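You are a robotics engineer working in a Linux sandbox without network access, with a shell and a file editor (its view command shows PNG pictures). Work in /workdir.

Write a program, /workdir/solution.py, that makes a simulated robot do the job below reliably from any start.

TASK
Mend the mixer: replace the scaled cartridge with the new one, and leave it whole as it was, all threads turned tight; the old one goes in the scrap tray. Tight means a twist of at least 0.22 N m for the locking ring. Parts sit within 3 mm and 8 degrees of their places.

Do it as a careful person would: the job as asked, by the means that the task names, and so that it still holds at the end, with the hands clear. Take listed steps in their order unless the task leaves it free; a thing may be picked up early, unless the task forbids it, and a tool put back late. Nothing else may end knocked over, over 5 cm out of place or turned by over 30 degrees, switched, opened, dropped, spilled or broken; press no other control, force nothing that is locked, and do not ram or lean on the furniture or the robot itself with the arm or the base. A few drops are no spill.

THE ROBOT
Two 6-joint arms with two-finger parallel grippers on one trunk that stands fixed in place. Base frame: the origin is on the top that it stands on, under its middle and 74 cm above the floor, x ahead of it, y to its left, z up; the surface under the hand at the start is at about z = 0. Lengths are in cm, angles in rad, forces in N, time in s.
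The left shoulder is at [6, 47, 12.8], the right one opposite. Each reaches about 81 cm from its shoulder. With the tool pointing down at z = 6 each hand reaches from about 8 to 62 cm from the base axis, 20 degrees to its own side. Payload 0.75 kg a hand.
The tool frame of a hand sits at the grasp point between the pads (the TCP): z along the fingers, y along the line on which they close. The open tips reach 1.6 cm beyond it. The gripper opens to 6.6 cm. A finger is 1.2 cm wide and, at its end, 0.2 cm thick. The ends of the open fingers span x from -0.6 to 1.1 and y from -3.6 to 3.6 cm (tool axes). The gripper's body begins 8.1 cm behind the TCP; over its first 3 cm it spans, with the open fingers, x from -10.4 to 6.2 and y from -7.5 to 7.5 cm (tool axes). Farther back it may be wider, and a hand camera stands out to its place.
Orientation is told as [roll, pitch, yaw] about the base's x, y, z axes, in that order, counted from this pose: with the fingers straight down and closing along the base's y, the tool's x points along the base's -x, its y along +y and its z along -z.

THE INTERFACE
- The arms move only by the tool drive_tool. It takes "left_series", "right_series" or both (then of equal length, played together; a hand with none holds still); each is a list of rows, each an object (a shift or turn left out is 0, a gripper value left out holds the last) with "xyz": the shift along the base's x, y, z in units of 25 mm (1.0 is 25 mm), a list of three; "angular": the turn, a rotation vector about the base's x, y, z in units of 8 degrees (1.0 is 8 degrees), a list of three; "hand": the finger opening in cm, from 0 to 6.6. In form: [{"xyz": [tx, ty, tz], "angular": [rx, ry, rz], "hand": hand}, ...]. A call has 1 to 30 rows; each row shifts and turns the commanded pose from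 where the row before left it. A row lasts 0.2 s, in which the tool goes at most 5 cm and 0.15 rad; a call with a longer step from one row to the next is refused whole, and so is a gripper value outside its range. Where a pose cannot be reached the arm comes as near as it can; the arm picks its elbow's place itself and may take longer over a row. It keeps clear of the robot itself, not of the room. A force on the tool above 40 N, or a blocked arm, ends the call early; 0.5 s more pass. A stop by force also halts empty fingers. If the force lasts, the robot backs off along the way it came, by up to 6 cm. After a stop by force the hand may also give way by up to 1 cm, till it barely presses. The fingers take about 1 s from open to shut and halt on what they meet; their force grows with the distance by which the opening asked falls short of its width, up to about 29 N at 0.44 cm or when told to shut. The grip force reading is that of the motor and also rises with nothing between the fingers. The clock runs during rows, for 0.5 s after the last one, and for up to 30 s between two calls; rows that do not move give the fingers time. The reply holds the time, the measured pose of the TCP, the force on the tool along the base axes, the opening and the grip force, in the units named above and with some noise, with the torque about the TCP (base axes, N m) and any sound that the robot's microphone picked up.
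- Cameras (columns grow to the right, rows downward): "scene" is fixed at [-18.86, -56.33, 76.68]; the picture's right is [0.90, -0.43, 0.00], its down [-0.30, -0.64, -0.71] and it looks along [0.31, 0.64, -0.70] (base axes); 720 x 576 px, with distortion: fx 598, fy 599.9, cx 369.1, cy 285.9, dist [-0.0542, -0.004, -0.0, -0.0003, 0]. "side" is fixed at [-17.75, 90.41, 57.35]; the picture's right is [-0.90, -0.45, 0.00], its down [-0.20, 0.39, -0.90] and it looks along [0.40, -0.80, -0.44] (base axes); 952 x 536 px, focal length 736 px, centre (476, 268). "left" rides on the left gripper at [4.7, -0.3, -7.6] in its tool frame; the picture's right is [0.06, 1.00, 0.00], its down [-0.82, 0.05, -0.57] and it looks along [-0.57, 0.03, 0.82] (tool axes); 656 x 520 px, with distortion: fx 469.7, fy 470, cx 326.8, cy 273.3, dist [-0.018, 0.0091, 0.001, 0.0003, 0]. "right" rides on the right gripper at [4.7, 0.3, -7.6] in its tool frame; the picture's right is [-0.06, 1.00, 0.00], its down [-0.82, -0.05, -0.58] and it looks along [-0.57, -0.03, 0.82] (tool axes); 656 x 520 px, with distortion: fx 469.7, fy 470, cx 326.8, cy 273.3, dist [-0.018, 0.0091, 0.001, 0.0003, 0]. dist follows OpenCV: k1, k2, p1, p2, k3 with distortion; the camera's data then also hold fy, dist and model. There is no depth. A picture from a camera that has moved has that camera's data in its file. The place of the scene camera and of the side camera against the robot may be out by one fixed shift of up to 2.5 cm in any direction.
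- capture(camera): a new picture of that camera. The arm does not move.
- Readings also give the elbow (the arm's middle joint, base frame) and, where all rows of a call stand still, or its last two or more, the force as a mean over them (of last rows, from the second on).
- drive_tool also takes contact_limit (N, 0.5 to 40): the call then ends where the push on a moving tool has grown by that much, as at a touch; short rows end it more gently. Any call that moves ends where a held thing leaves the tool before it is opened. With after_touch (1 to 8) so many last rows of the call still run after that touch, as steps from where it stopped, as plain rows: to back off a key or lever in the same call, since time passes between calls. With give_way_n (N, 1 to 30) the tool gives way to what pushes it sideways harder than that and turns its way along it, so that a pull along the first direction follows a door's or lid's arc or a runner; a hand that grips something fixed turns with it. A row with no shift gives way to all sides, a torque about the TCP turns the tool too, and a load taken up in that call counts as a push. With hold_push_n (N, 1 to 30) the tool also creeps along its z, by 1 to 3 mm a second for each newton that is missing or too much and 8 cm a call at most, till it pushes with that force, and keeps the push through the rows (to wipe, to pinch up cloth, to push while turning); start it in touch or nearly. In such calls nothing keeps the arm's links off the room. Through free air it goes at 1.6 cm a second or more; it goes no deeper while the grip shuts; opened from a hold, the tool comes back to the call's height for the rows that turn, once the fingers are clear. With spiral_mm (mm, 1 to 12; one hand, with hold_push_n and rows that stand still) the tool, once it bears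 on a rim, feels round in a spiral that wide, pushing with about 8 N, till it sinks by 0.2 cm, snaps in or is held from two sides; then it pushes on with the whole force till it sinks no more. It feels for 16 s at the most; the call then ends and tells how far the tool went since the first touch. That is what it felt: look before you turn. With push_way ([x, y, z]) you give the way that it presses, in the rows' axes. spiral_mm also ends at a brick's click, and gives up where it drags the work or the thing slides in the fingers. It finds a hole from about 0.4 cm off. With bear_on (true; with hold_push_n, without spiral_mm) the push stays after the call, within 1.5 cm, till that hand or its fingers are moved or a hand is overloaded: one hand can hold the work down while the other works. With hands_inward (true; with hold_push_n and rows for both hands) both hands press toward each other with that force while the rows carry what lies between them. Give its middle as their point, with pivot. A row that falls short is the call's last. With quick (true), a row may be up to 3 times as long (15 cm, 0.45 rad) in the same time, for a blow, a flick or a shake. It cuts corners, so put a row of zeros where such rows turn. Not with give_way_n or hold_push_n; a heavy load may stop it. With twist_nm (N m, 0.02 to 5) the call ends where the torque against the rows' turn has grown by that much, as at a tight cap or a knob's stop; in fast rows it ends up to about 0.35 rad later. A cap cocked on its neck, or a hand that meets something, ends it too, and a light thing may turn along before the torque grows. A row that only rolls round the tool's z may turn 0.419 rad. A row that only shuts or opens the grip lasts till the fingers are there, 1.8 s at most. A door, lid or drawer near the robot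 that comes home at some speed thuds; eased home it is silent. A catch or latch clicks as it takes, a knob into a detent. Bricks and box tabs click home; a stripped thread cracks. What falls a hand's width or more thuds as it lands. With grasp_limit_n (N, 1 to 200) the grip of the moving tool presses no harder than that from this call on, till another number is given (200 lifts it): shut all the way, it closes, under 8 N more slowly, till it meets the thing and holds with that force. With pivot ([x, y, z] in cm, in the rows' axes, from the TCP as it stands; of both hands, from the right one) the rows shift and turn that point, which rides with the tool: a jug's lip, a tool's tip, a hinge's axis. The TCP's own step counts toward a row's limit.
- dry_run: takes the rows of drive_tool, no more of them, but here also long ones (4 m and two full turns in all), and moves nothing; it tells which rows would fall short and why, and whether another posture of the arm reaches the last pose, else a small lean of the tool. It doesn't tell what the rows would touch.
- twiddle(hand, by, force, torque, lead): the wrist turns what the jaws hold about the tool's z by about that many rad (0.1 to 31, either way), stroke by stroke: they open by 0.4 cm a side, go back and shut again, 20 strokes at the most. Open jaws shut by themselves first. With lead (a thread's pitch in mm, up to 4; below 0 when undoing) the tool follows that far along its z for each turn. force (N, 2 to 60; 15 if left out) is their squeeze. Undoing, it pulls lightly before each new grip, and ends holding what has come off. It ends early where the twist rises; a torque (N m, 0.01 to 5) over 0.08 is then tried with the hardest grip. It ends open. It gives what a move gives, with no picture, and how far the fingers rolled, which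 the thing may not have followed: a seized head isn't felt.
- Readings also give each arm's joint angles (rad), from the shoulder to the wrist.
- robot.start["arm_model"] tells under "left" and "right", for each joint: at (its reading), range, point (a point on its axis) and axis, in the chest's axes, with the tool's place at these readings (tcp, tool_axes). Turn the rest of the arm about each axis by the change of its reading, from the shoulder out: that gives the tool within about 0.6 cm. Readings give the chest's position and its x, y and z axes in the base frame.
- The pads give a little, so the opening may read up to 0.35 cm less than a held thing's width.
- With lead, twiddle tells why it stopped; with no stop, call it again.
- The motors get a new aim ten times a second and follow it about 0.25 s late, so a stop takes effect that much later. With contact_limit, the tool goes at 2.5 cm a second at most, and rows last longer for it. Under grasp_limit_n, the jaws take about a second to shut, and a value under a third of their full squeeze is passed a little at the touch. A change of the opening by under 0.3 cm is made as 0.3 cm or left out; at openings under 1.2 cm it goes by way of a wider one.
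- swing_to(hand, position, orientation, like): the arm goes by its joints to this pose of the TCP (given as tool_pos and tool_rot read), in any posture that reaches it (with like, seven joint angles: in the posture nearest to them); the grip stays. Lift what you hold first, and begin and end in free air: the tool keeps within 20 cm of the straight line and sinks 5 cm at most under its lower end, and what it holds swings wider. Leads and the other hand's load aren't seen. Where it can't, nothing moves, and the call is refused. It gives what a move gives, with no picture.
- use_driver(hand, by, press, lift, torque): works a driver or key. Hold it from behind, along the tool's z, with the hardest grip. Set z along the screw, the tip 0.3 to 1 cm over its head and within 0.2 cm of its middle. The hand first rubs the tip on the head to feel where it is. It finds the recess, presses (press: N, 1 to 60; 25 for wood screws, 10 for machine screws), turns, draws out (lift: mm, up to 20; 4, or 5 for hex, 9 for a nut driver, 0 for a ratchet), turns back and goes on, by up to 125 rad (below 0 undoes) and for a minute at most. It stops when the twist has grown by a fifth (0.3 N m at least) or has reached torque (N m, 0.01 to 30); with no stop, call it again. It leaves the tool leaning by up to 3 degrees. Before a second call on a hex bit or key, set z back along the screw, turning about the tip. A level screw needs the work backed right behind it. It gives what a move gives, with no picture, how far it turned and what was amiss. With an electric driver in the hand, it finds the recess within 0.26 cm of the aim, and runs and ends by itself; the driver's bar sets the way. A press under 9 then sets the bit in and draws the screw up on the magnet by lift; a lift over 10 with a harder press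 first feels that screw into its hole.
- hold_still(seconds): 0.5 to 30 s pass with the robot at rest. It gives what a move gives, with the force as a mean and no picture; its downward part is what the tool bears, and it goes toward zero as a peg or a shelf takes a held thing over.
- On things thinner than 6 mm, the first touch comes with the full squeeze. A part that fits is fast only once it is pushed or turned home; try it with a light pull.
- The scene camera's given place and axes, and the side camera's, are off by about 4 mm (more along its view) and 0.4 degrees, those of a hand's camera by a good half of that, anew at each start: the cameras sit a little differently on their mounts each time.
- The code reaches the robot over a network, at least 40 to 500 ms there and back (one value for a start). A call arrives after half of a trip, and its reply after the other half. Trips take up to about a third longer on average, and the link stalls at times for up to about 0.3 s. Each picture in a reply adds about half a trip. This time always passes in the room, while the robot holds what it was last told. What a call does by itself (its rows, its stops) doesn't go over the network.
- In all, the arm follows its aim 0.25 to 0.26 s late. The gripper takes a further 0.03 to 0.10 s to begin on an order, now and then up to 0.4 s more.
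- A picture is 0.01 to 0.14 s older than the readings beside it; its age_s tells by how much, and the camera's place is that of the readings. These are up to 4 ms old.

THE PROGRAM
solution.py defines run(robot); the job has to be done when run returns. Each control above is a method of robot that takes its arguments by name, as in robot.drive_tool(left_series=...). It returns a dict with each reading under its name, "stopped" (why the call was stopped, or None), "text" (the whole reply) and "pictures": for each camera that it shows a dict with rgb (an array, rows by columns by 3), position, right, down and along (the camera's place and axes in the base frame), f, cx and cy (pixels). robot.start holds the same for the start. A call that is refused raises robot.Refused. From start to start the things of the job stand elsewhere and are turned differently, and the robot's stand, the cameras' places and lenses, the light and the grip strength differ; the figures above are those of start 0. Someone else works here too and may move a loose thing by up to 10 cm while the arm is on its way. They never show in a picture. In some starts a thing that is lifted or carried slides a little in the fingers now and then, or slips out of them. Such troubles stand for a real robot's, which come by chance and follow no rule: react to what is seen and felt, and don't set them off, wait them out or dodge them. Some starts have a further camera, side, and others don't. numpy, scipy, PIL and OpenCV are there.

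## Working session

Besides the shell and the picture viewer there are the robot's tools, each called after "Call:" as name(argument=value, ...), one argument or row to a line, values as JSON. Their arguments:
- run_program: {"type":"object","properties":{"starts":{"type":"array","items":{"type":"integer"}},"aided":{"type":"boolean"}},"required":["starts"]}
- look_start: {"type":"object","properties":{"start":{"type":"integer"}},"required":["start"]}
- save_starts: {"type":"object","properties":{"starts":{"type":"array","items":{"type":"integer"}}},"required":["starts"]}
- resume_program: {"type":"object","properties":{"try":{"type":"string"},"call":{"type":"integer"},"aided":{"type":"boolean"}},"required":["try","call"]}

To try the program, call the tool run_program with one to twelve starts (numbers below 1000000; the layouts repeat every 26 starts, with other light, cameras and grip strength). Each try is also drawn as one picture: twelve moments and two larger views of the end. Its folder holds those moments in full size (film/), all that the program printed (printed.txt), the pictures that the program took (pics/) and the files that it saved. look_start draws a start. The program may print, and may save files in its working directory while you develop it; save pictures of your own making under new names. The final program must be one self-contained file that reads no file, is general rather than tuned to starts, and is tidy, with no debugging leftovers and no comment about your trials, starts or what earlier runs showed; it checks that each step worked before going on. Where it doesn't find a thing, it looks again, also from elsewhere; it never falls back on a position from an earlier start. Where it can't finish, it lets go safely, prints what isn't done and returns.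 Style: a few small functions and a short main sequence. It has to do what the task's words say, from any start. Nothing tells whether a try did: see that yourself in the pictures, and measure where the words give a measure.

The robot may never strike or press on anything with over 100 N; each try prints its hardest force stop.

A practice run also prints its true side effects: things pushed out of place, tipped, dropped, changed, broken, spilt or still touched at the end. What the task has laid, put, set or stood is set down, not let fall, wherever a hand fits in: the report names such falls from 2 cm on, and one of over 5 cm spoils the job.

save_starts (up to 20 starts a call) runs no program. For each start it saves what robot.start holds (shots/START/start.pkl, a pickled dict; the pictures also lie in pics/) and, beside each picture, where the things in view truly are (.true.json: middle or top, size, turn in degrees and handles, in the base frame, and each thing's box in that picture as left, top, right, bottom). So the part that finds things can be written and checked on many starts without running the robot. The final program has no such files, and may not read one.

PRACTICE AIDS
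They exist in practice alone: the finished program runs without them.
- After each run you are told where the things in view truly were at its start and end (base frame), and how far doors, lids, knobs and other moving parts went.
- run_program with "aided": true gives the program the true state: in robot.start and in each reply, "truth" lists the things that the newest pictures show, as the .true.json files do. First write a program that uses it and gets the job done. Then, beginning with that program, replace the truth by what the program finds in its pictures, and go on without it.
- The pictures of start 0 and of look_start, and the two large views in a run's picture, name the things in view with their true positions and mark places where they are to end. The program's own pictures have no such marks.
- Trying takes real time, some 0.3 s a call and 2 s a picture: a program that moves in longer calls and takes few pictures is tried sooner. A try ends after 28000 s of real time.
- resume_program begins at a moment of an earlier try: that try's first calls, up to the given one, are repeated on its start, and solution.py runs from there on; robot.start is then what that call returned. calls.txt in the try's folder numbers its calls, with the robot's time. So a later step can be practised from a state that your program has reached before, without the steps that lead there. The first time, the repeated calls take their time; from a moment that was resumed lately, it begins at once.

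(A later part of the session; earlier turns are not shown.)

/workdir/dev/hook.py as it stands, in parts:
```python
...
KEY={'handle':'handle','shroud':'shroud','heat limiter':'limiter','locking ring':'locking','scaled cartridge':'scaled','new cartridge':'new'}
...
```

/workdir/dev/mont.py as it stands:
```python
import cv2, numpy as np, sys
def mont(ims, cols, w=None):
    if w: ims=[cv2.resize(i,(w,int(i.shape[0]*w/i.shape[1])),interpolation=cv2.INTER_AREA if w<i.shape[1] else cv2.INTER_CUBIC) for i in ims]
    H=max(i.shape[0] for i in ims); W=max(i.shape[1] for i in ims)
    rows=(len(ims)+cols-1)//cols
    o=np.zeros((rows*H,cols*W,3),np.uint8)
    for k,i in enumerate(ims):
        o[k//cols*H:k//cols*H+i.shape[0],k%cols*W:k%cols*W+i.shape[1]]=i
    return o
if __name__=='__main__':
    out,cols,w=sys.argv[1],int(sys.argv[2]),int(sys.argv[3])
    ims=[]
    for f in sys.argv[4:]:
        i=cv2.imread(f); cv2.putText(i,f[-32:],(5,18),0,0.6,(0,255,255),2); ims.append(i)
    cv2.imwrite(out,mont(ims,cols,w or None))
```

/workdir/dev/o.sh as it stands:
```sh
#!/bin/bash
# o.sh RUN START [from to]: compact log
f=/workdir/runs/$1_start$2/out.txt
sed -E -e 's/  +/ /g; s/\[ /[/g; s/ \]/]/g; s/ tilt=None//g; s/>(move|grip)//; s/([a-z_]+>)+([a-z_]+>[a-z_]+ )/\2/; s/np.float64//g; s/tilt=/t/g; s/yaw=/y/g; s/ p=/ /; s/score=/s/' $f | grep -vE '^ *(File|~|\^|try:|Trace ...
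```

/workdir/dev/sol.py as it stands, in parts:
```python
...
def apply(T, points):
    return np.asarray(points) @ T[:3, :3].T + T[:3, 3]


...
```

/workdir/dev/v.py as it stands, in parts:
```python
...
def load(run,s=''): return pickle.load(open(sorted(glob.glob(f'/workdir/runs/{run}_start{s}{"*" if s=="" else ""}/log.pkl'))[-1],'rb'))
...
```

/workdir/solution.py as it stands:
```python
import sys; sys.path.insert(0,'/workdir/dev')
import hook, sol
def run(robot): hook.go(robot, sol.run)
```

```bash
cd /workdir && W=260 dev/o.sh 015 0 228 250; W=260 dev/o.sh 015 7 527;  W=220 dev/o.sh 015 13 308 330
```

```text
#228 VIEW 32 take_off>reach_for 
 refine v32 [0.18 -0.08 10.27] y-0.2 t[-0.3 -0.] s1.58
#229 l 329 take_off>close_on [0.24 -0.02 15.13] t[0.3 -0.1] y0 F=[0.7 -2.9 5.6] Tz=-0.11 w=2.35 T: sca [0.05 -0.1 10.2] y0 t0
#230 l 330 take_off>close_on [0.18 0.03 15.15] t[0.1 0.1] y0 F=[-0.7 1.2 1.5] Tz=-0.08 w=3.64 
#231 l 331 take_off>close_on [0.1 0.23 16.02] t[-0.1 1.1] y0 F=[-0.6 4.6 -3.7] Tz=-0.01 w=3.64 
#232 l 332 close_on>descend [0.41 -0.33 16.05] t[0.7 -0.4] y0 F=[2.4 -6.4 1.9] Tz=-0.06 w=3.64 
#233 l 333 close_on>descend [0.3 -0.12 15.36] t[0.4 -0.2] y0 F=[2.6 -8.1 1.6] Tz=-0.09 w=3.64 
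#234 l 334 take_off>close_on [0.3 -0.11 15.28] t[0.5 -0.2] y0 F=[2.5 -7.2 1.8] Tz=-0.1 w=2.35 T: sca [0.05 -0.1 10.3] y0 t4
#235 l 335 take_off>close_on [0.22 0.04 15.32] t[0.2 0.1] y0 F=[-0.2 -1.1 -1.4] Tz=0.06 w=3.64 T: sca [0.05 0. 10.2] y0 t0
#236 l 336 take_off>close_on [0.21 0.04 16.2] t[0.2 0.5] y1 F=[0.1 0.6 -4.8] Tz=0.02 w=3.64 
#237 l 336 close_on>descend [0.34 -0.18 16.3] t[0.5 -0.2] y0 F=[0.4 -4.1 -2.2] Tz=0.07 w=3.64 
#238 l 337 close_on>descend [0.39 -0.38 15.86] t[0.7 -0.9] y0 F=[2.1 -8.3 1.9] Tz=0.09 w=3.64 
#239 l 338 take_off>close_on [0.4 -0.13 15.72] t[0.6 -0.7] y1 F=[1.3 -4.9 2.7] Tz=0.01 w=1.68 T: sca [0.05 -0.1 10.3] y-1 t3
#240 l 339 take_off>lift_off [0.39 0. 15.76] t[0.6 -0.4] y0 F=[-1.2 0.8 -4.9] Tz=-0.03 w=1.68 foot=[0.18 0.07 10.31] T: sca [0.05 -0. 10.3] y-1 t2
#241 l 340 take_off>lift_off [0.4 -0.07 17.27] t[0.5 -0.3] y1 F=[0.6 -0.2 -4.9] Tz=-0.08 w=1.68 foot=[0.18 0.02 11.82] T: sca [0.05 -0.1 11.8] y-1 t2
#242 l 341 take_off>lift_off [0.38 -0.08 18.32] t[0.6 -0.8] y1 F=[-0.4 -0.8 -4.5] Tz=-0.05 w=1.68 foot=[0.17 -0.04 12.87] T: sca [0.05 -0.1 12.8] y-1 t1
#243 l 345 set_down>travel [-4.22 -12.66 11.59] t[-0.8 -1.8] y-59 F=[0.4 -6.4 2.6] Tz=0.12 w=1.68 foot=[-4.33 -12.55 6.14] T: sca [-4.42 -12.63 6.1] y-60 t0
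#244 VIEW 33 set_down>check_hold 
 refine v33 [-4.37 -12.66 5.82] y-59.0 t[0.6 -1.3] s1.48
#245 l 346 touch_down>descend [-4.19 -11.8 9.5] t[-0.4 -2.1] y-59 F=[2. -14.3 -0.4] Tz=0.09 w=1.68 foot=[-4.33 -11.76 3.79] T: sca [-4.43 -11.73 4.] y-61 t0
#246 l 347 touch_down>descend [-4.46 -11.92 9.06] t[-0.3 -2.9] y-60 F=[2.2 -15.5 -0.7] Tz=0.07 w=1.68 foot=[-4.58 -11.96 3.34] T: sca [-4.63 -11.93 3.6] y-62 t1
#247 l 348 touch_down>descend [-4.43 -12.04 8.34] t[-0.2 -3.8] y-61 F=[1.8 -11.4 0.] Tz=0.1 w=1.65 foot=[-4.54 -12.16 2.63] T: sca [-4.73 -12.03 2.9] y-62 t2
#248 l 348 touch_down>descend [-4.42 -12.04 7.81] t[-0.2 -4.2] y-61 F=[1.1 -2.6 2.7] Tz=-0.1 w=1.65 foot=[-4.53 -12.2 2.1] T: sca [-4.73 -12.03 2.4] y-62 t2
#249 l 349 touch_down>push [-4.44 -12.05 7.68] t[-0.2 -4.2] y-60 F=[0.5 -1.6 2.9] Tz=-0.09 w=1.65 foot=[-4.55 -12.21 1.97] T: sca [-4.73 -12.03 2.2] y-62 t2
#250 l 350 touch_down>push [-4.43 -12.05 7.53] t[-0.2 -4.2] y-61 F=[0.2 -2.5 3.7] Tz=-0.08 w=1.65 foot=[-4.55 -12.22 1.82] T: sca [-4.73 -12.03 2.1] y-62 t2
#527 VIEW 65 pick_up 
 refine v65 [-5.92 23.97 -0.1] y-1.2 t[-0.4 0.3] s0.90
#528 l 840 pick_up>descend [-6. 24.08 5.06] t[0.3 -0.3] y-2 F=[-1.6 -0.7 3.2] Tz=0.06 w=6.04 
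#529 l 841 pick_up>descend [-5.86 23.79 4.28] t[0.2 -0.3] y-1 F=[-2.1 -1.4 3.3] Tz=0.07 w=6.04 
#530 l 842 pick_up>descend [-5.8 24.08 3.37] t[0.6 -0.4] y-1 F=[-0.4 -1.2 3.1] Tz=-0.03 w=6.04 
#531 VIEW 66 pick_up 
 refine v66 [-5.97 23.98 0.02] y-0.5 t[-0.4 0.3] s1.13
#532 l 843 pick_up>descend [-5.9 24.04 2.55] t[0.5 -0.1] y-0 F=[0.9 -1.2 4.2] Tz=-0.04 w=6.04 
#533 l 844 pick_up>descend [-6.02 24. 1.92] t[0.5 -0.] y-0 F=[0.7 -1. 3.6] Tz=-0.08 w=6.04 
#534 l 846 pick_up>close_on [-6.04 24.07 1.78] t[0.5 -0.3] y-0 F=[-1.2 0.6 1.7] Tz=0.07 w=3.9 
#535 l 848 pick_up [-6.21 24.36 5.29] t[-0. 0.8] y-1 F=[-0.6 -0.5 -1.6] Tz=0.01 w=0.0 foot=[-6.16 24.3 3.52] {'stopped': 'stopped in row 2 (left hand): the held thing left the tool; the commanded pose is now the measured one'} T: handle [-5.81 24.31 0.05] y4 t
 pick_up(left, bench, part)
 arm.move(raised(arm.tool, 4))
sol.Trouble: the handle has slipped out of the fingers
END real 378 calls 535
#308 l 437 pick_up>descend [-13.93 3.22 6.44] t[0.3 0.2] y-32 F=[0.8 -1.2 3.3] Tz=-0.07 w=3.84 
#309 VIEW 45 pick_up 
 refine v45 [-14.06 3.2 -0.03] y42.8 t[-0.4 0.1] s2.03
#310 l 438 pick_up>descend [-14.13 3.08 5.61] t[0.4 0.1] y-32 F=[0.6 -0.6 2.8] Tz=-0.07 w=3.84 
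#311 l 439 pick_up>descend [-14.12 3.2 5.] t[0.3 -0.1] y-32 F=[0.2 -1.5 2.3] Tz=0.06 w=3.84 
#312 l 440 pick_up>close_on [-14.09 3.19 5.] t[0.4 -0.1] y-32 F=[0.8 0.5 4.5] Tz=0.09 w=1.66 T: new [-14.19 2.8 0.] y40 t0
#313 l 441 pick_up [-14.02 3.75 8.13] t[0.6 1.4] y-32 F=[0.2 -0.2 -4.3] Tz=0.06 w=1.66 foot=[-13.97 3.9 3.1] T: new [-14.09 3.4 3.1] y40 t1
#314 l 445 put_on>travel [-0.16 -0.18 20.19] t[0.6 -1.4] y-75 F=[0.3 -0.8 2.4] Tz=0.13 w=1.66 foot=[-0.09 -0.28 15.17] T: new [-0.05 -0.19 15.1] y4 t2
#315 VIEW 46 put_on>check_hold 
 refine v46 [-0.14 -0.33 14.88] y4.9 t[-0.3 0.5] s1.71
#316 l 446 put_on>descend [-0.13 -0.19 19.6] t[0.7 -0.9] y-79 F=[-0.2 -1. 2.7] Tz=0.1 w=1.66 foot=[-0.3 -0.34 14.32] T: new [0.05 -0.2 14.5] y0 t1
#317 l 447 put_on>descend [0.16 -0.01 18.89] t[0.5 -0.4] y-80 F=[-0.2 0. 2.8] Tz=0.1 w=1.66 foot=[-0.03 -0.11 13.61] T: new [0.35 -0. 13.8] y-1 t1
#318 l 448 put_on>descend [0.25 -0.01 18.26] t[0.6 -0.7] y-80 F=[0.1 -2.3 3.4] Tz=-0.08 w=1.66 foot=[0.07 -0.14 12.98] T: new [0.35 -0. 13.2] y-1 t1
#319 l 449 put_on>descend [0.26 -0.01 17.72] t[0.6 -0.9] y-79 F=[0.3 -2.4 2.4] Tz=-0.06 w=1.66 foot=[0.08 -0.17 12.44] T: new [0.45 -0. 12.7] y-1 t1
#320 l 450 put_on>push [0.28 -0.01 17.52] t[0.6 -1.1] y-79 F=[0.7 -1.6 2.7] Tz=-0.11 w=1.66 foot=[0.1 -0.18 12.25] T: new [0.45 0. 12.4] y0 t1
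#321 l 450 put_on>push [0.28 -0.01 17.49] t[0.7 -1.1] y-79 F=[0.1 -3.1 7.5] Tz=-0.06 w=1.66 foot=[0.1 -0.18 12.21] 
#322 l 451 put_on>push [0.27 -0.08 17.46] t[0.8 -1.5] y-79 F=[0.4 -2.1 12.4] Tz=-0.06 w=1.66 foot=[0.11 -0.29 12.18] T: new [0.45 -0.1 12.4] y0 t1
new cartridge short by 2.0994258122688496 
#323 l 452 refit>push [0.28 -0.09 17.46] t[0.8 -1.5] y-79 F=[-0.2 0. 3.8] Tz=-0.12 w=1.66 foot=[0.12 -0.3 12.18] 
#324 l 453 refit>let_go [0.25 -0. 17.33] t[0.6 -1.1] y-79 F=[-0.9 1.1 1.1] Tz=-0.09 w=3.65 T: new [-0.35 0.54 11.5] y14 t14
#325 l 454 refit>let_go [0.19 0.18 20.3] t[0.2 0.5] y-79 F=[0.6 -0.3 -3.5] Tz=-0.07 w=3.65 
#326 VIEW 47 refit 
 refine v47 [-0.33 0.19 10.05] y4.3 t[0.6 1.2] s1.09
new cartridge sits at [-0.33 0.19 10.05] 1.0901667824069934
#327 l 461 search>travel [6.67 45.3 16.07] t[1.7 0.8] y0 F=[1.1 -0.4 2.9] Tz=0.03 w=6.55 
#328 VIEW 48 pick_up>search 
 locate v48 [7.72 44.88 0.21] y0.3 t[0. 0.] s2.95
#329 l 463 pick_up>travel [7.86 45.12 6.7] t[0.1 0.2] y1 F=[-0.1 1.2 2.5] Tz=0.05 w=6.07 
#330 VIEW 49 pick_up 
 refine v49 [7.71 44.95 0.16] y0.3 t[-0.1 0.1] s2.60
```

```bash
cd /workdir/dev && cat > slides.py <<'E'
from v import *
import hook,glob,sys
for f in sorted(glob.glob(f'/workdir/runs/{sys.argv[1]}_start*/log.pkl')):
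    D=pickle.load(open(f,'rb')); hook.STATE['M']=D['M']; print(f.split('/')[-2]); prev=None; line=''
    for c in D['calls']:
        if c['load']!=prev:
            if line: print('  ',line)
            line=(c['load'] or '')[:9]; prev=c['load']; ref=None; t0=c['t']
        if c['load'] and c['truth']:
            o=[o for o in c['truth'] if hook.KEY[c['load']] in o['name']]
            if o:
                rel=apply(inv(c['tool']),np.array(o[0]['centre'])-D['M'])
                if ref is None or abs(rel[2]-ref[2])>.22: line+=f" [{c['t']-t0:.0f}s {c['where'][-22:]} {rel}]"; ref=rel
    print('  ',line)
E
python3 slides.py '01[45]' | cut -c1-260 | grep -v '^ *$'
cat > fric.py <<'E'
from v import *
import glob
for f in sorted(glob.glob(f'/workdir/runs/015_start*/log.pkl')):
    D=pickle.load(open(f,'rb'))
    for side in('left','right'):
        C=[c for c in D['calls'] if c['side']==side]; R=[[] for _ in range(6)]; S=[[] for _ in range(6)]
        for a,b,c in zip(C,C[1:],C[2:]):
            if max(abs(b['F'][2]),abs(c['F'][2]))>6.5 or b['stopped'] or c['stopped'] or norm((c['tool']-b['tool'])[:3,3])>5 or any(k in c['where']+b['where'] for k in('screw','lift_off','push','grip')): continue
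            d1,d2=np.degrees(b['q']-a['q']),np.degrees(c['q']-b['q']); dl=np.degrees((c['aim']-c['q'])-(b['aim']-b['q']))
            for j in range(6):
                if min(abs(d1[j]),abs(d2[j]))>.12: (R if d1[j]*d2[j]<0 else S)[j].append(dl[j]*np.sign(d2[j]))
        print(f.split('/')[-2],side,'rev',[f'{np.median(r):.2f}±{np.std(r):.2f}({len(r)})' if r else '-' for r in R]); print('      same',[f'{np.median(r):.2f}±{np.std(r):.2f}({len(r)})' if r else '-' for r in S])
E
python3 fric.py
```

```text
014_start0
   handle [0s off>lift_off>push>move [ 2.94 -0.06  0.62]]
   shroud [0s off>lift_off>push>move [0.   0.02 0.35]]
014_start13
014_start5
   handle [0s off>lift_off>push>move [2.97 0.03 0.55]] [7s set_down>travel [2.83 0.01 0.77]]
   shroud [0s off>lift_off>push>move [-0.02  0.01  0.4 ]] [17s set_down>travel [ 5.45 -8.95  7.52]]
014_start7
   handle [0s off>lift_off>push>move [ 2.91 -0.11  0.84]]
   shroud [0s off>lift_off>push>move [ 0.04 -0.05  0.44]]
   heat limi [0s off>lift_off>push>move [ 0.03 -0.04  1.37]]
   locking r [0s take_off>unscrew>roll [-2.97  0.3   1.13]]
015_start0
   handle [0s take_off>lift_off>move [ 3.03 -0.04  0.59]]
   shroud [0s take_off>lift_off>move [ 0.2  -0.03  0.5 ]]
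   heat limi [0s take_off>lift_off>move [-0.02  0.    1.45]]
   locking r [0s take_off>unscrew>roll [ 0.09 -0.14  1.1 ]]
   locking r [0s take_off>unscrew>roll [ 0.18 -0.11  1.11]]
   locking r [0s take_off>unscrew>roll [ 0.32 -0.13  1.08]]
   locking r [0s take_off>unscrew>roll [-0.   -0.16  1.26]] [22s ouch_down>descend>move [ 0.45 -0.23  1.01]]
   scaled ca [0s take_off>lift_off>move [0.52 0.02 2.16]]
015_start13
   handle [0s take_off>lift_off>move [ 2.79 -0.06  0.59]]
   shroud [0s take_off>lift_off>move [-0.04 -0.05  0.45]]
   heat limi [0s take_off>lift_off>move [-0.32 -0.    1.58]] [6s set_down>travel [-0.43  0.3   1.96]]
   locking r [0s take_off>unscrew>roll [-0.47  0.07  0.98]] [7s _off>unscrew>push>move [-0.17 -0.15  1.25]]
   locking r [0s take_off>unscrew>roll [-0.4   0.03  1.25]]
   locking r [0s take_off>unscrew>roll [-0.29  0.05  1.37]]
   locking r [0s take_off>unscrew>roll [-0.26  0.08  1.45]]
   scaled ca [0s take_off>lift_off>move [ 0.12 -0.03  1.74]]
   scaled ca [0s pick_up>move [0.45 0.39 2.09]] [5s bin_it>travel [0.01 0.41 2.43]]
   new cartr [0s pick_up>move [-0.09 -0.53  1.71]]
   locking r [0s pick_up>move [0.97 0.16 1.17]]
   locking r [0s >screw_tight>push>move [-0.19 -0.15  1.13]]
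   locking r [0s >screw_tight>push>move [-0.07 -0.17  1.01]]
   locking r [0s >screw_tight>push>move [-0.29 -0.18  2.3 ]]
   locking r [0s >screw_tight>push>move [-0.13 -0.12  2.25]]
   locking r [0s >screw_tight>push>move [-0.09 -0.17  2.27]]
   locking r [0s >screw_tight>push>move [-0.11 -0.16  2.31]]
   heat limi [0s pick_up>move [-0.37  0.31  1.77]]
   shroud [0s pick_up>move [ 0.09 -0.26  0.51]]
   handle [0s pick_up>move [ 3.21 -0.15  0.72]]
015_start2
   handle [0s take_off>lift_off>move [ 2.92 -0.09  0.81]]
   shroud [0s take_off>lift_off>move [ 0.02 -0.03  0.28]]
   heat limi [0s take_off>lift_off>move [-0.06 -0.02  1.63]] [5s set_down>travel [-1.63 -0.77 24.38]]
015_start7
   handle [0s take_off>lift_off>move [ 2.92 -0.12  1.09]]
   shroud [0s take_off>lift_off>move [ 0.07 -0.08  0.4 ]]
   heat limi [0s take_off>lift_off>move [-0.1  -0.04  1.31]]
   locking r [0s take_off>unscrew>roll [-0.15 -0.04  0.85]]
   locking r [0s take_off>unscrew>roll [-0.12 -0.02  1.19]]
   locking r [0s take_off>unscrew>roll [-0.18 -0.02  1.35]]
   locking r [0s take_off>unscrew>roll [-0.12 -0.04  1.25]]
   scaled ca [0s take_off>lift_off>move [ 0.31 -0.03  1.65]]
   scaled ca [0s pick_up>move [0.25 0.37 2.11]] [7s bin_it>travel [ 0.48 -0.63  2.35]]
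   new cartr [0s pick_up>move [-0.29  0.    1.73]]
   new cartr [0s pick_up>move [ 0.29 -0.    1.67]]
   locking r [0s pick_up>move [ 0.09 -0.16  1.02]]
   locking r [0s >screw_tight>push>move [-0.03 -0.03  1.13]]
   locking r [0s >screw_tight>push>move [ 0.12 -0.05  1.09]]
   locking r [0s >screw_tight>push>move [-0.07 -0.06  1.02]]
   locking r [0s >screw_tight>push>move [-0.   -0.04  1.19]]
   heat limi [0s pick_up>move [-0.03 -0.13  1.65]]
   shroud [0s pick_up>move [ 0.02 -0.09  0.56]] [29s refit>put_on>push>move [-0.09 -0.16  0.21]] [30s refit>put_on>push>move [-0.09 -0.18 -0.1 ]]
   handle [0s pick_up>move [ 2.58 -0.34  4.08]]
015_start0 left rev ['0.15±0.00(1)', '0.21±0.36(6)', '-0.02±0.12(6)', '-0.03±0.16(15)', '0.09±0.35(9)', '0.11±0.43(5)']
      same ['-0.03±0.14(8)', '-0.04±0.15(30)', '-0.01±0.22(50)', '-0.02±0.27(8)', '-0.00±0.26(50)', '-0.14±0.22(19)']
015_start0 right rev ['-', '-', '-', '-', '-', '-']
      same ['-', '-', '-', '-', '-', '-']
015_start13 left rev ['0.33±0.19(6)', '0.08±0.54(6)', '-0.16±0.53(11)', '-0.07±0.15(20)', '-0.05±0.34(16)', '-0.05±0.33(12)']
      same ['-0.05±0.18(21)', '-0.04±0.17(77)', '-0.02±0.23(93)', '-0.14±0.17(15)', '-0.01±0.25(103)', '-0.16±0.25(28)']
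015_start13 right rev ['-', '-', '0.62±0.37(2)', '-', '-0.07±0.20(4)', '0.10±0.00(1)']
      same ['0.14±0.00(1)', '-0.07±0.10(9)', '-0.11±0.18(8)', '-0.12±0.00(1)', '-0.03±0.17(7)', '-0.14±0.25(7)']
015_start2 left rev ['0.17±0.24(2)', '0.07±0.15(3)', '-0.24±0.32(4)', '-0.03±0.11(5)', '-0.23±0.22(5)', '0.31±0.27(2)']
      same ['-0.09±0.17(5)', '-0.15±0.27(19)', '-0.07±0.21(27)', '-0.04±0.05(3)', '-0.07±0.26(28)', '-0.00±0.19(8)']
015_start2 right rev ['-', '-', '-', '-', '-', '-']
      same ['-', '-', '-', '-', '-', '-']
015_start7 left rev ['0.26±0.20(3)', '0.16±0.39(11)', '0.03±2.99(11)', '0.01±0.11(18)', '-0.02±2.72(13)', '0.75±22.36(8)']
      same ['-0.04±0.15(21)', '-0.05±0.24(51)', '-0.08±1.10(89)', '-0.13±0.12(14)', '-0.06±1.09(98)', '-0.16±11.70(32)']
015_start7 right rev ['0.11±0.15(2)', '0.18±0.00(1)', '-0.03±0.33(2)', '-0.02±0.11(5)', '0.27±0.59(2)', '0.03±0.27(3)']
      same ['0.05±0.00(1)', '-0.06±0.20(10)', '-0.23±0.27(16)', '-0.05±0.13(6)', '-0.06±0.33(18)', '-0.13±0.39(11)']
```

```bash
cd /workdir && ls dev src && cat dev/build.sh
```

```text
dev:
__pycache__
b1.py
ba1.py
build.sh
cal2.py
core.py
fr1.py
fr2.py
fric.py
g1.py
g2.py
gm.py
hook.py
kin.py
kin1.py
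lag.py
lib.py
mont.py
o.sh
ov.py
sh.py
shape.py
slides.py
sol.py
sub.py
t1.py
tints.py
tips.py
tmp_d.py
v.py
vis.py
wb.py
xp.py

src:
a_geometry.py
b_parts.py
c_arm.py
d_vision.py
e_bench.py
f_handling.py
g_mixer.py
#!/bin/bash
# joins src/*.py into dev/sol.py
cd /workdir; python3 - <<'P'
import glob
open('dev/sol.py','w').write('\n\n'.join(open(f).read() for f in sorted(glob.glob('src/*.py'))))
P
```

```bash
cd /workdir && cat src/a_*.py src/b_*.py src/c_*.py
```

```text
"""Mends the mixer: takes it apart, swaps its cartridge and puts it together again.

Poses are 4 x 4 matrices, lengths are in cm. Once an arm is calibrated it works in the mixer's
frame: the origin is on the table under the mixer's axis, and the spout points along -x.
"""
from dataclasses import dataclass

import cv2
import numpy as np
from numpy.linalg import inv, norm
from scipy.ndimage import binary_opening, distance_transform_edt, label, map_coordinates
from scipy.optimize import least_squares
from scipy.spatial.transform import Rotation

UP = np.array([0, 0, 1.0])
DOWNWARD = np.diag([-1.0, 1, -1, 1])


class Trouble(Exception):
    """A step did not work."""


# ---------------------------------------------------------------- geometry

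def pose(at=(0, 0, 0), turn=(0, 0, 0)):
    T = np.eye(4)
    T[:3, :3], T[:3, 3] = cv2.Rodrigues(np.array(turn, float))[0], at
    return T


def frame(at, axes):
    return pose(at, Rotation.from_matrix(np.transpose(axes)).as_rotvec())


def upright(at, yaw=0.0):
    return pose(at, UP * yaw)


def raised(T, by):
    return pose(UP * by) @ T


def turned(T, by):
    return T @ pose(turn=UP * by)


def apply(T, points):
    return np.asarray(points) @ T[:3, :3].T + T[:3, 3]


def yaw_of(T):
    return np.arctan2(-T[0, 1], T[1, 1])


def wrapped(angle):
    return (angle + np.pi) % (2 * np.pi) - np.pi


def difference(goal, T):
    """The shift and the rotation vector that lead from T to the goal."""
    return np.r_[goal[:3, 3] - T[:3, 3], Rotation.from_matrix(goal[:3, :3] @ T[:3, :3].T).as_rotvec()]


def circle(radius, z, count):
    angle = np.linspace(0, 2 * np.pi, count, endpoint=False)
    return np.c_[radius * np.cos(angle), radius * np.sin(angle), np.full(count, z)]


def grid(radius, step):
    """A square of points on the table, round the origin."""
    x, y = np.meshgrid(*[np.arange(-radius, radius + step / 2, step)] * 2)
    return np.dstack([x, y, np.zeros_like(x)])


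class Shape:
    """A turned body (its radius over its height) with circular rims and attached boxes."""

    def __init__(self, profile, rims, boxes=()):
        self.profile, self.rims, self.boxes = np.array(profile, float), rims, np.array(boxes, float)
        self.radius, self.height = self.profile.max(0)
        self.middle = UP * self.height / 2

    def covers(self, points):
        inside = np.hypot(points[..., 0], points[..., 1]) < self.radius
        for low, high in self.boxes:
            inside |= ((points > low) & (points < high))[..., :2].all(-1)
        return inside

    def hides(self, points, eye):
        way = eye - points
        X = points + way / norm(way, axis=1, keepdims=True) * np.arange(0.08, 9, 0.08)[:, None, None]
        radius = np.interp(X[..., 2], self.profile[:, 1], self.profile[:, 0], left=0, right=0)
        inside = np.hypot(X[..., 0], X[..., 1]) < radius - 0.02
        for low, high in self.boxes:
            inside |= ((X > low + 0.01) & (X < high - 0.01)).all(-1)
        return inside.any(0)

    def straight_edges(self, eye):
        for low, high in self.boxes:
            for corner in np.array(list(np.ndindex(2, 2, 2))):
                for k in np.flatnonzero(corner == 0):
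                    yield np.where(corner, high, low), np.where(corner + np.eye(3)[k], high, low)
        for (r0, z0), (r1, z1) in zip(self.profile, self.profile[1:]):
            graze = (r0 + (r1 - r0) / (z1 - z0) * (eye[2] - z0)) / np.hypot(*eye[:2])
            for side in (-1, 1) if abs(graze) < 1 else ():
                turn = upright((0, 0, 0), np.arctan2(eye[1], eye[0]) + side * np.arccos(graze))
                yield apply(turn, [(r0, 0, z0), (r1, 0, z1)])

    def outline(self, eye, gap=0.2):
        """Points on the edges that show from the eye, and the ways in which these edges run."""
        rings = [circle(radius, z, int(6.3 * radius / gap)) for radius, z in self.rims]
        lines = [(ring, np.cross(UP, ring)) for ring in rings]
        for a, b in self.straight_edges(eye):
            count = round(norm(b - a) / gap)
            lines.append((a + (b - a) * (np.arange(count)[:, None] + 0.5) / count, np.tile(b - a, (count, 1))))
        points, ways = (np.vstack(column) for column in zip(*lines))
        shown = ~self.hides(points, eye)
        return points[shown], ways[shown] / norm(ways[shown], axis=1, keepdims=True)

    def moved(self, T, move):
        return T @ pose(self.middle + move[:3], move[3:]) @ pose(-self.middle)
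# ---------------------------------------------------------------- the parts

BLOCK = (6.03, 7.04, 2.75)  # half length, half width and height of the mixer's wooden foot
DOTS = np.array([[-0.78, 0.4, 2.3], [-0.78, -0.4, 2.3]])  # red and blue, on the handle
RED, BRASS, BROWN, BLUE, YELLOW = np.array([[7, -7, 0], [5, 0, -5], [11, 0, -11], [-14, 0, 14], [2.5, 2.5, -5]])
PITCH = 0.15  # of the locking ring's thread


@dataclass(eq=False)
class Part:
    name: str
    shape: Shape
    colour: np.ndarray
    seat: float  # height of its foot on the mixer
    mouth: float  # height of its foot where it meets what guides it
    grip: float  # height of the TCP over its foot
    width: float  # the opening that reads in a firm grip
    pose: np.ndarray = None
    home: np.ndarray = None  # its pose in the whole mixer, as the camera sees it


BARREL = Shape([(1.25, 0), (1.25, 3.1), (0.87, 3.11), (0.87, 4.95)], [(1.25, 0), (1.25, 3.1), (0.87, 3.1), (0.87, 4.95)])
CARTRIDGE = Shape(BARREL.profile, BARREL.rims, [[(-0.4, -0.4, 4.95), (0.4, 0.4, 6.6)], [(-1.55, -0.2, 1.5), (-1.25, 0.2, 2)]])
LEVER = Shape([(2, 0), (2, 1.9), (1.7, 2.3)], [(1.7, 2.3)], [[(-8, -0.95, 1.5), (-1.9, 0.95, 2.1)]])
DOME = Shape([(2.3, 0), (2.3, 3), (2.15, 3.55), (1.9, 4), (1.55, 4.4)], [(1.57, 4.4), (1.47, 4.4), (2.3, 0)])
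COLLAR = Shape([(1.3, 0), (1.3, 0.9)], [(1.3, 0), (1.3, 0.9), (0.92, 0.9)])
NUT = Shape([(1.95, 0), (1.95, 2.8)], [(1.95, 0), (1.95, 2.8), (0.95, 2.8)])

HANDLE = Part("handle", LEVER, None, 15.3, 16.8, 1.9, 3.9)
SHROUD = Part("shroud", DOME, None, 10.8, 14.0, 2.8, 4.42)
LIMITER = Part("heat limiter", COLLAR, RED, 14.0, 15.15, 1.85, 2.55)
RING = Part("locking ring", NUT, BRASS, 11.2, 12.7, 2.4, 3.88)
OLD = Part("scaled cartridge", CARTRIDGE, BROWN, 10.2, 12.25, 5.0, 1.65)
NEW = Part("new cartridge", CARTRIDGE, BLUE, 10.2, 12.25, 5.0, 1.65)
PARTS = (HANDLE, SHROUD, LIMITER, RING, OLD, NEW)
# ---------------------------------------------------------------- the arms

JOINTS = [0, 1, 3, 4, 5, 6]
STIFFNESS = np.array([43, 265, 227, 78, 37, 10.4])  # N m per rad
ROLL_RANGE = 2.85
REACH = 58.5  # from the shoulder to the wrist
WRIST = 20  # from there to the TCP
TRAVEL = 24  # the height at which the TCP crosses the bench
OPEN = 6.6


class Arm:
    """Kinematics, calibration and plain motions of one arm."""

    def __init__(self, robot, side):
        self.robot, self.side = robot, side
        model, chest = robot.start["arm_model"][side], robot.start["chest position"]
        self.zero, points, axes = (np.array(model[key], float)[JOINTS] for key in ("at", "point", "axis"))
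        self.points, self.axes = points + chest, axes / norm(axes, axis=1, keepdims=True)
        self.rest = frame(np.add(model["tcp"], chest), model["tool_axes"])
        self.error = np.zeros(15)  # of the joints, of the camera's mount, and the place of the base
        self.sounds, self.load, self.held = "", None, None  # the part in the fingers, its pose in the tool's frame
        self.read(robot.start)
        self.aim = self.q
        self.mount = inv(self.forward(self.q)[0]) @ camera_pose(robot.start["pictures"][side])

    def forward(self, q):
        """The tool's pose in the base frame and the Jacobian, both by the nominal model."""
        T, points, axes = np.eye(4), [], []
        for point, axis, angle in zip(self.points, self.axes, q - self.zero):
            points.append(apply(T, point))
            axes.append(T[:3, :3] @ axis)
            T = T @ pose(point, axis * angle) @ pose(-point)
        T = T @ self.rest
        return T, np.c_[np.cross(axes, T[:3, 3] - points), axes].T

    def inverse(self, goal, q):
        for _ in range(80):
            T, jacobian = self.forward(q)
            step = np.linalg.solve(jacobian, difference(goal, T))
            q = q + step * min(1, 0.2 / (abs(step[:5]).max() + 1e-12))
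            if abs(step).max() < 1e-5:
                return np.r_[q[:5], wrapped(q[5])]
        raise Trouble(f"the {self.side} arm does not reach {goal[:3, 3].round()}")

    @property
    def base(self):
        return upright(np.r_[self.error[12:14], 0], self.error[14])

    @property
    def shoulder(self):
        return apply(self.base, self.points[1])

    @property
    def tool(self):
        return self.tool_at(self.q)

    def tool_at(self, q):
        return self.base @ self.forward(q + self.error[:6])[0]

    def joints_for(self, goal):
        q = self.inverse(inv(self.base) @ goal, self.q + self.error[:6]) - self.error[:6]
        return np.r_[q[:5], wrapped(q[5])]

    def stretch(self, goal):
        wrist = apply(goal @ inv(self.rest), self.points[4])
        return norm(wrist - self.shoulder)

    def ceiling(self, at):
        """How high the TCP gets over this place, with the tool pointing down."""
        span = norm((at - self.shoulder)[:2])
        return self.shoulder[2] - WRIST + np.sqrt(max(REACH ** 2 - span ** 2, 0))

    def reaches(self, goal):
        clear = norm((goal[:3, 3] - self.shoulder)[:2]) > 18
        return clear and self.stretch(goal) < REACH and abs(self.joints_for(goal)[5]) < ROLL_RANGE

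    def read(self, reply):
        def get(name):
            return np.array(reply[f"{self.side}_{name}"], float)

        tool = pose(get("tool_pos"), Rotation.from_euler("xyz", get("tool_rot")).as_rotvec()) @ DOWNWARD
        self.q = self.inverse(tool, get("joint angles")[JOINTS])
        self.force, self.twist, self.opening = get("wrist_force"), get("torque")[2], float(get("gripper_width"))
        self.sounds += reply.get("heard") or ""
        self.stopped = reply["stopped"]
        if self.stopped:
            self.aim = self.q
        if self.load and self.opening < self.load.width - 0.5:
            part, self.load = self.load, None
            part.pose = upright(self.tool[:3, 3] * [1, 1, 0])
            raise Trouble(f"the {part.name} has slipped out of the fingers")

    def look(self):
        picture = self.robot.capture(camera=self.side)["pictures"][self.side]
        self.q = self.inverse(camera_pose(picture) @ inv(self.mount), self.q)
        return View(self, picture)

    def drive(self, *aims, step=3.0, opening=None, **options):
        """Leads the commanded pose through these joint angles, the TCP going in straight lines."""
        poses = [self.forward(self.aim)[0]]
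        for aim in aims:
            start, (end, jacobian), change = poses[-1], self.forward(aim), aim - self.aim
            shift, angle = end[:3, 3] - start[:3, 3], norm(jacobian[3:] @ change)
            count = int(max(norm(shift) / step, angle / 0.12)) + 1
            for share in np.arange(1, count + 1) / count:
                poses.append(self.forward(self.aim + share * change)[0])
                poses[-1][:3, 3] = start[:3, 3] + share * shift
            self.aim = aim
        steps = [difference(b, a) for a, b in zip(poses, poses[1:])]
        rows = [dict(xyz=list(s[:3] / 2.5), angular=list(np.degrees(s[3:]) / 8)) for s in steps] or [{}]
        if opening is not None:
            rows[0]["hand"] = opening
        for first in range(0, len(rows), 30):
            self.read(self.robot.drive_tool(**{f"{self.side}_series": rows[first:first + 30]}, **options))
            if self.stopped:
                break

    def move(self, *goals, **options):
        """Goes through these poses, leading the command by as much as the soft joints now trail it."""
        self.drive(*(self.joints_for(goal) + self.aim - self.q for goal in goals), **options)

    def push(self, shift):
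        """Shifts the command without steering, so that the hand gives way to what guides it."""
        self.move(pose(shift) @ self.tool)

    def travel(self, goal, opening=None):
        """Goes up, across as high as the arm can, and down to the goal."""
        start, end = self.tool, self.joints_for(goal)
        places = np.linspace(start[:3, 3], goal[:3, 3], int(norm((goal - start)[:2, 3]) / 3) + 2)
        height = max(TRAVEL if len(places) > 2 else 0, start[2, 3], goal[2, 3])
        places[:, 2] = [min(height, max(self.ceiling(place), 8)) for place in places]
        aims = np.array([self.joints_for(upright(place) @ DOWNWARD) for place in places])
        aims[:, 5] = np.linspace(self.q[5], end[5], len(aims))
        self.drive(*np.vstack([aims, end]) + self.aim - self.q, opening=opening)
        if norm((goal - self.tool)[:3, 3]) > 2.5:
            raise Trouble(f"the {self.side} arm was held up on its way ({self.stopped})")

    def settle(self, goal):
        for _ in range(4):
            if norm((goal - self.tool)[:3, 3]) > 0.15:
                self.move(goal)

    def descend(self, goal, step=1.0):
        """Steers down the vertical through the goal in short steps; tells whether the way was free."""
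        height = self.tool[2, 3] - goal[2, 3]
        for left in np.linspace(height, 0, int(abs(height) / step) + 2)[1:]:
            self.move(raised(goal, left))
            if self.force[2] > 11:
                return False
        return True

    def grip(self, opening):
        self.drive(opening=opening)

    def swing(self, at, yaw):
        """Goes to a place in the base frame, with the tool pointing down."""
        self.read(self.robot.swing_to(hand=self.side, position=list(at), orientation=[0, 0, yaw]))
        self.aim = self.inverse(upright(at, yaw) @ DOWNWARD, self.q)
```

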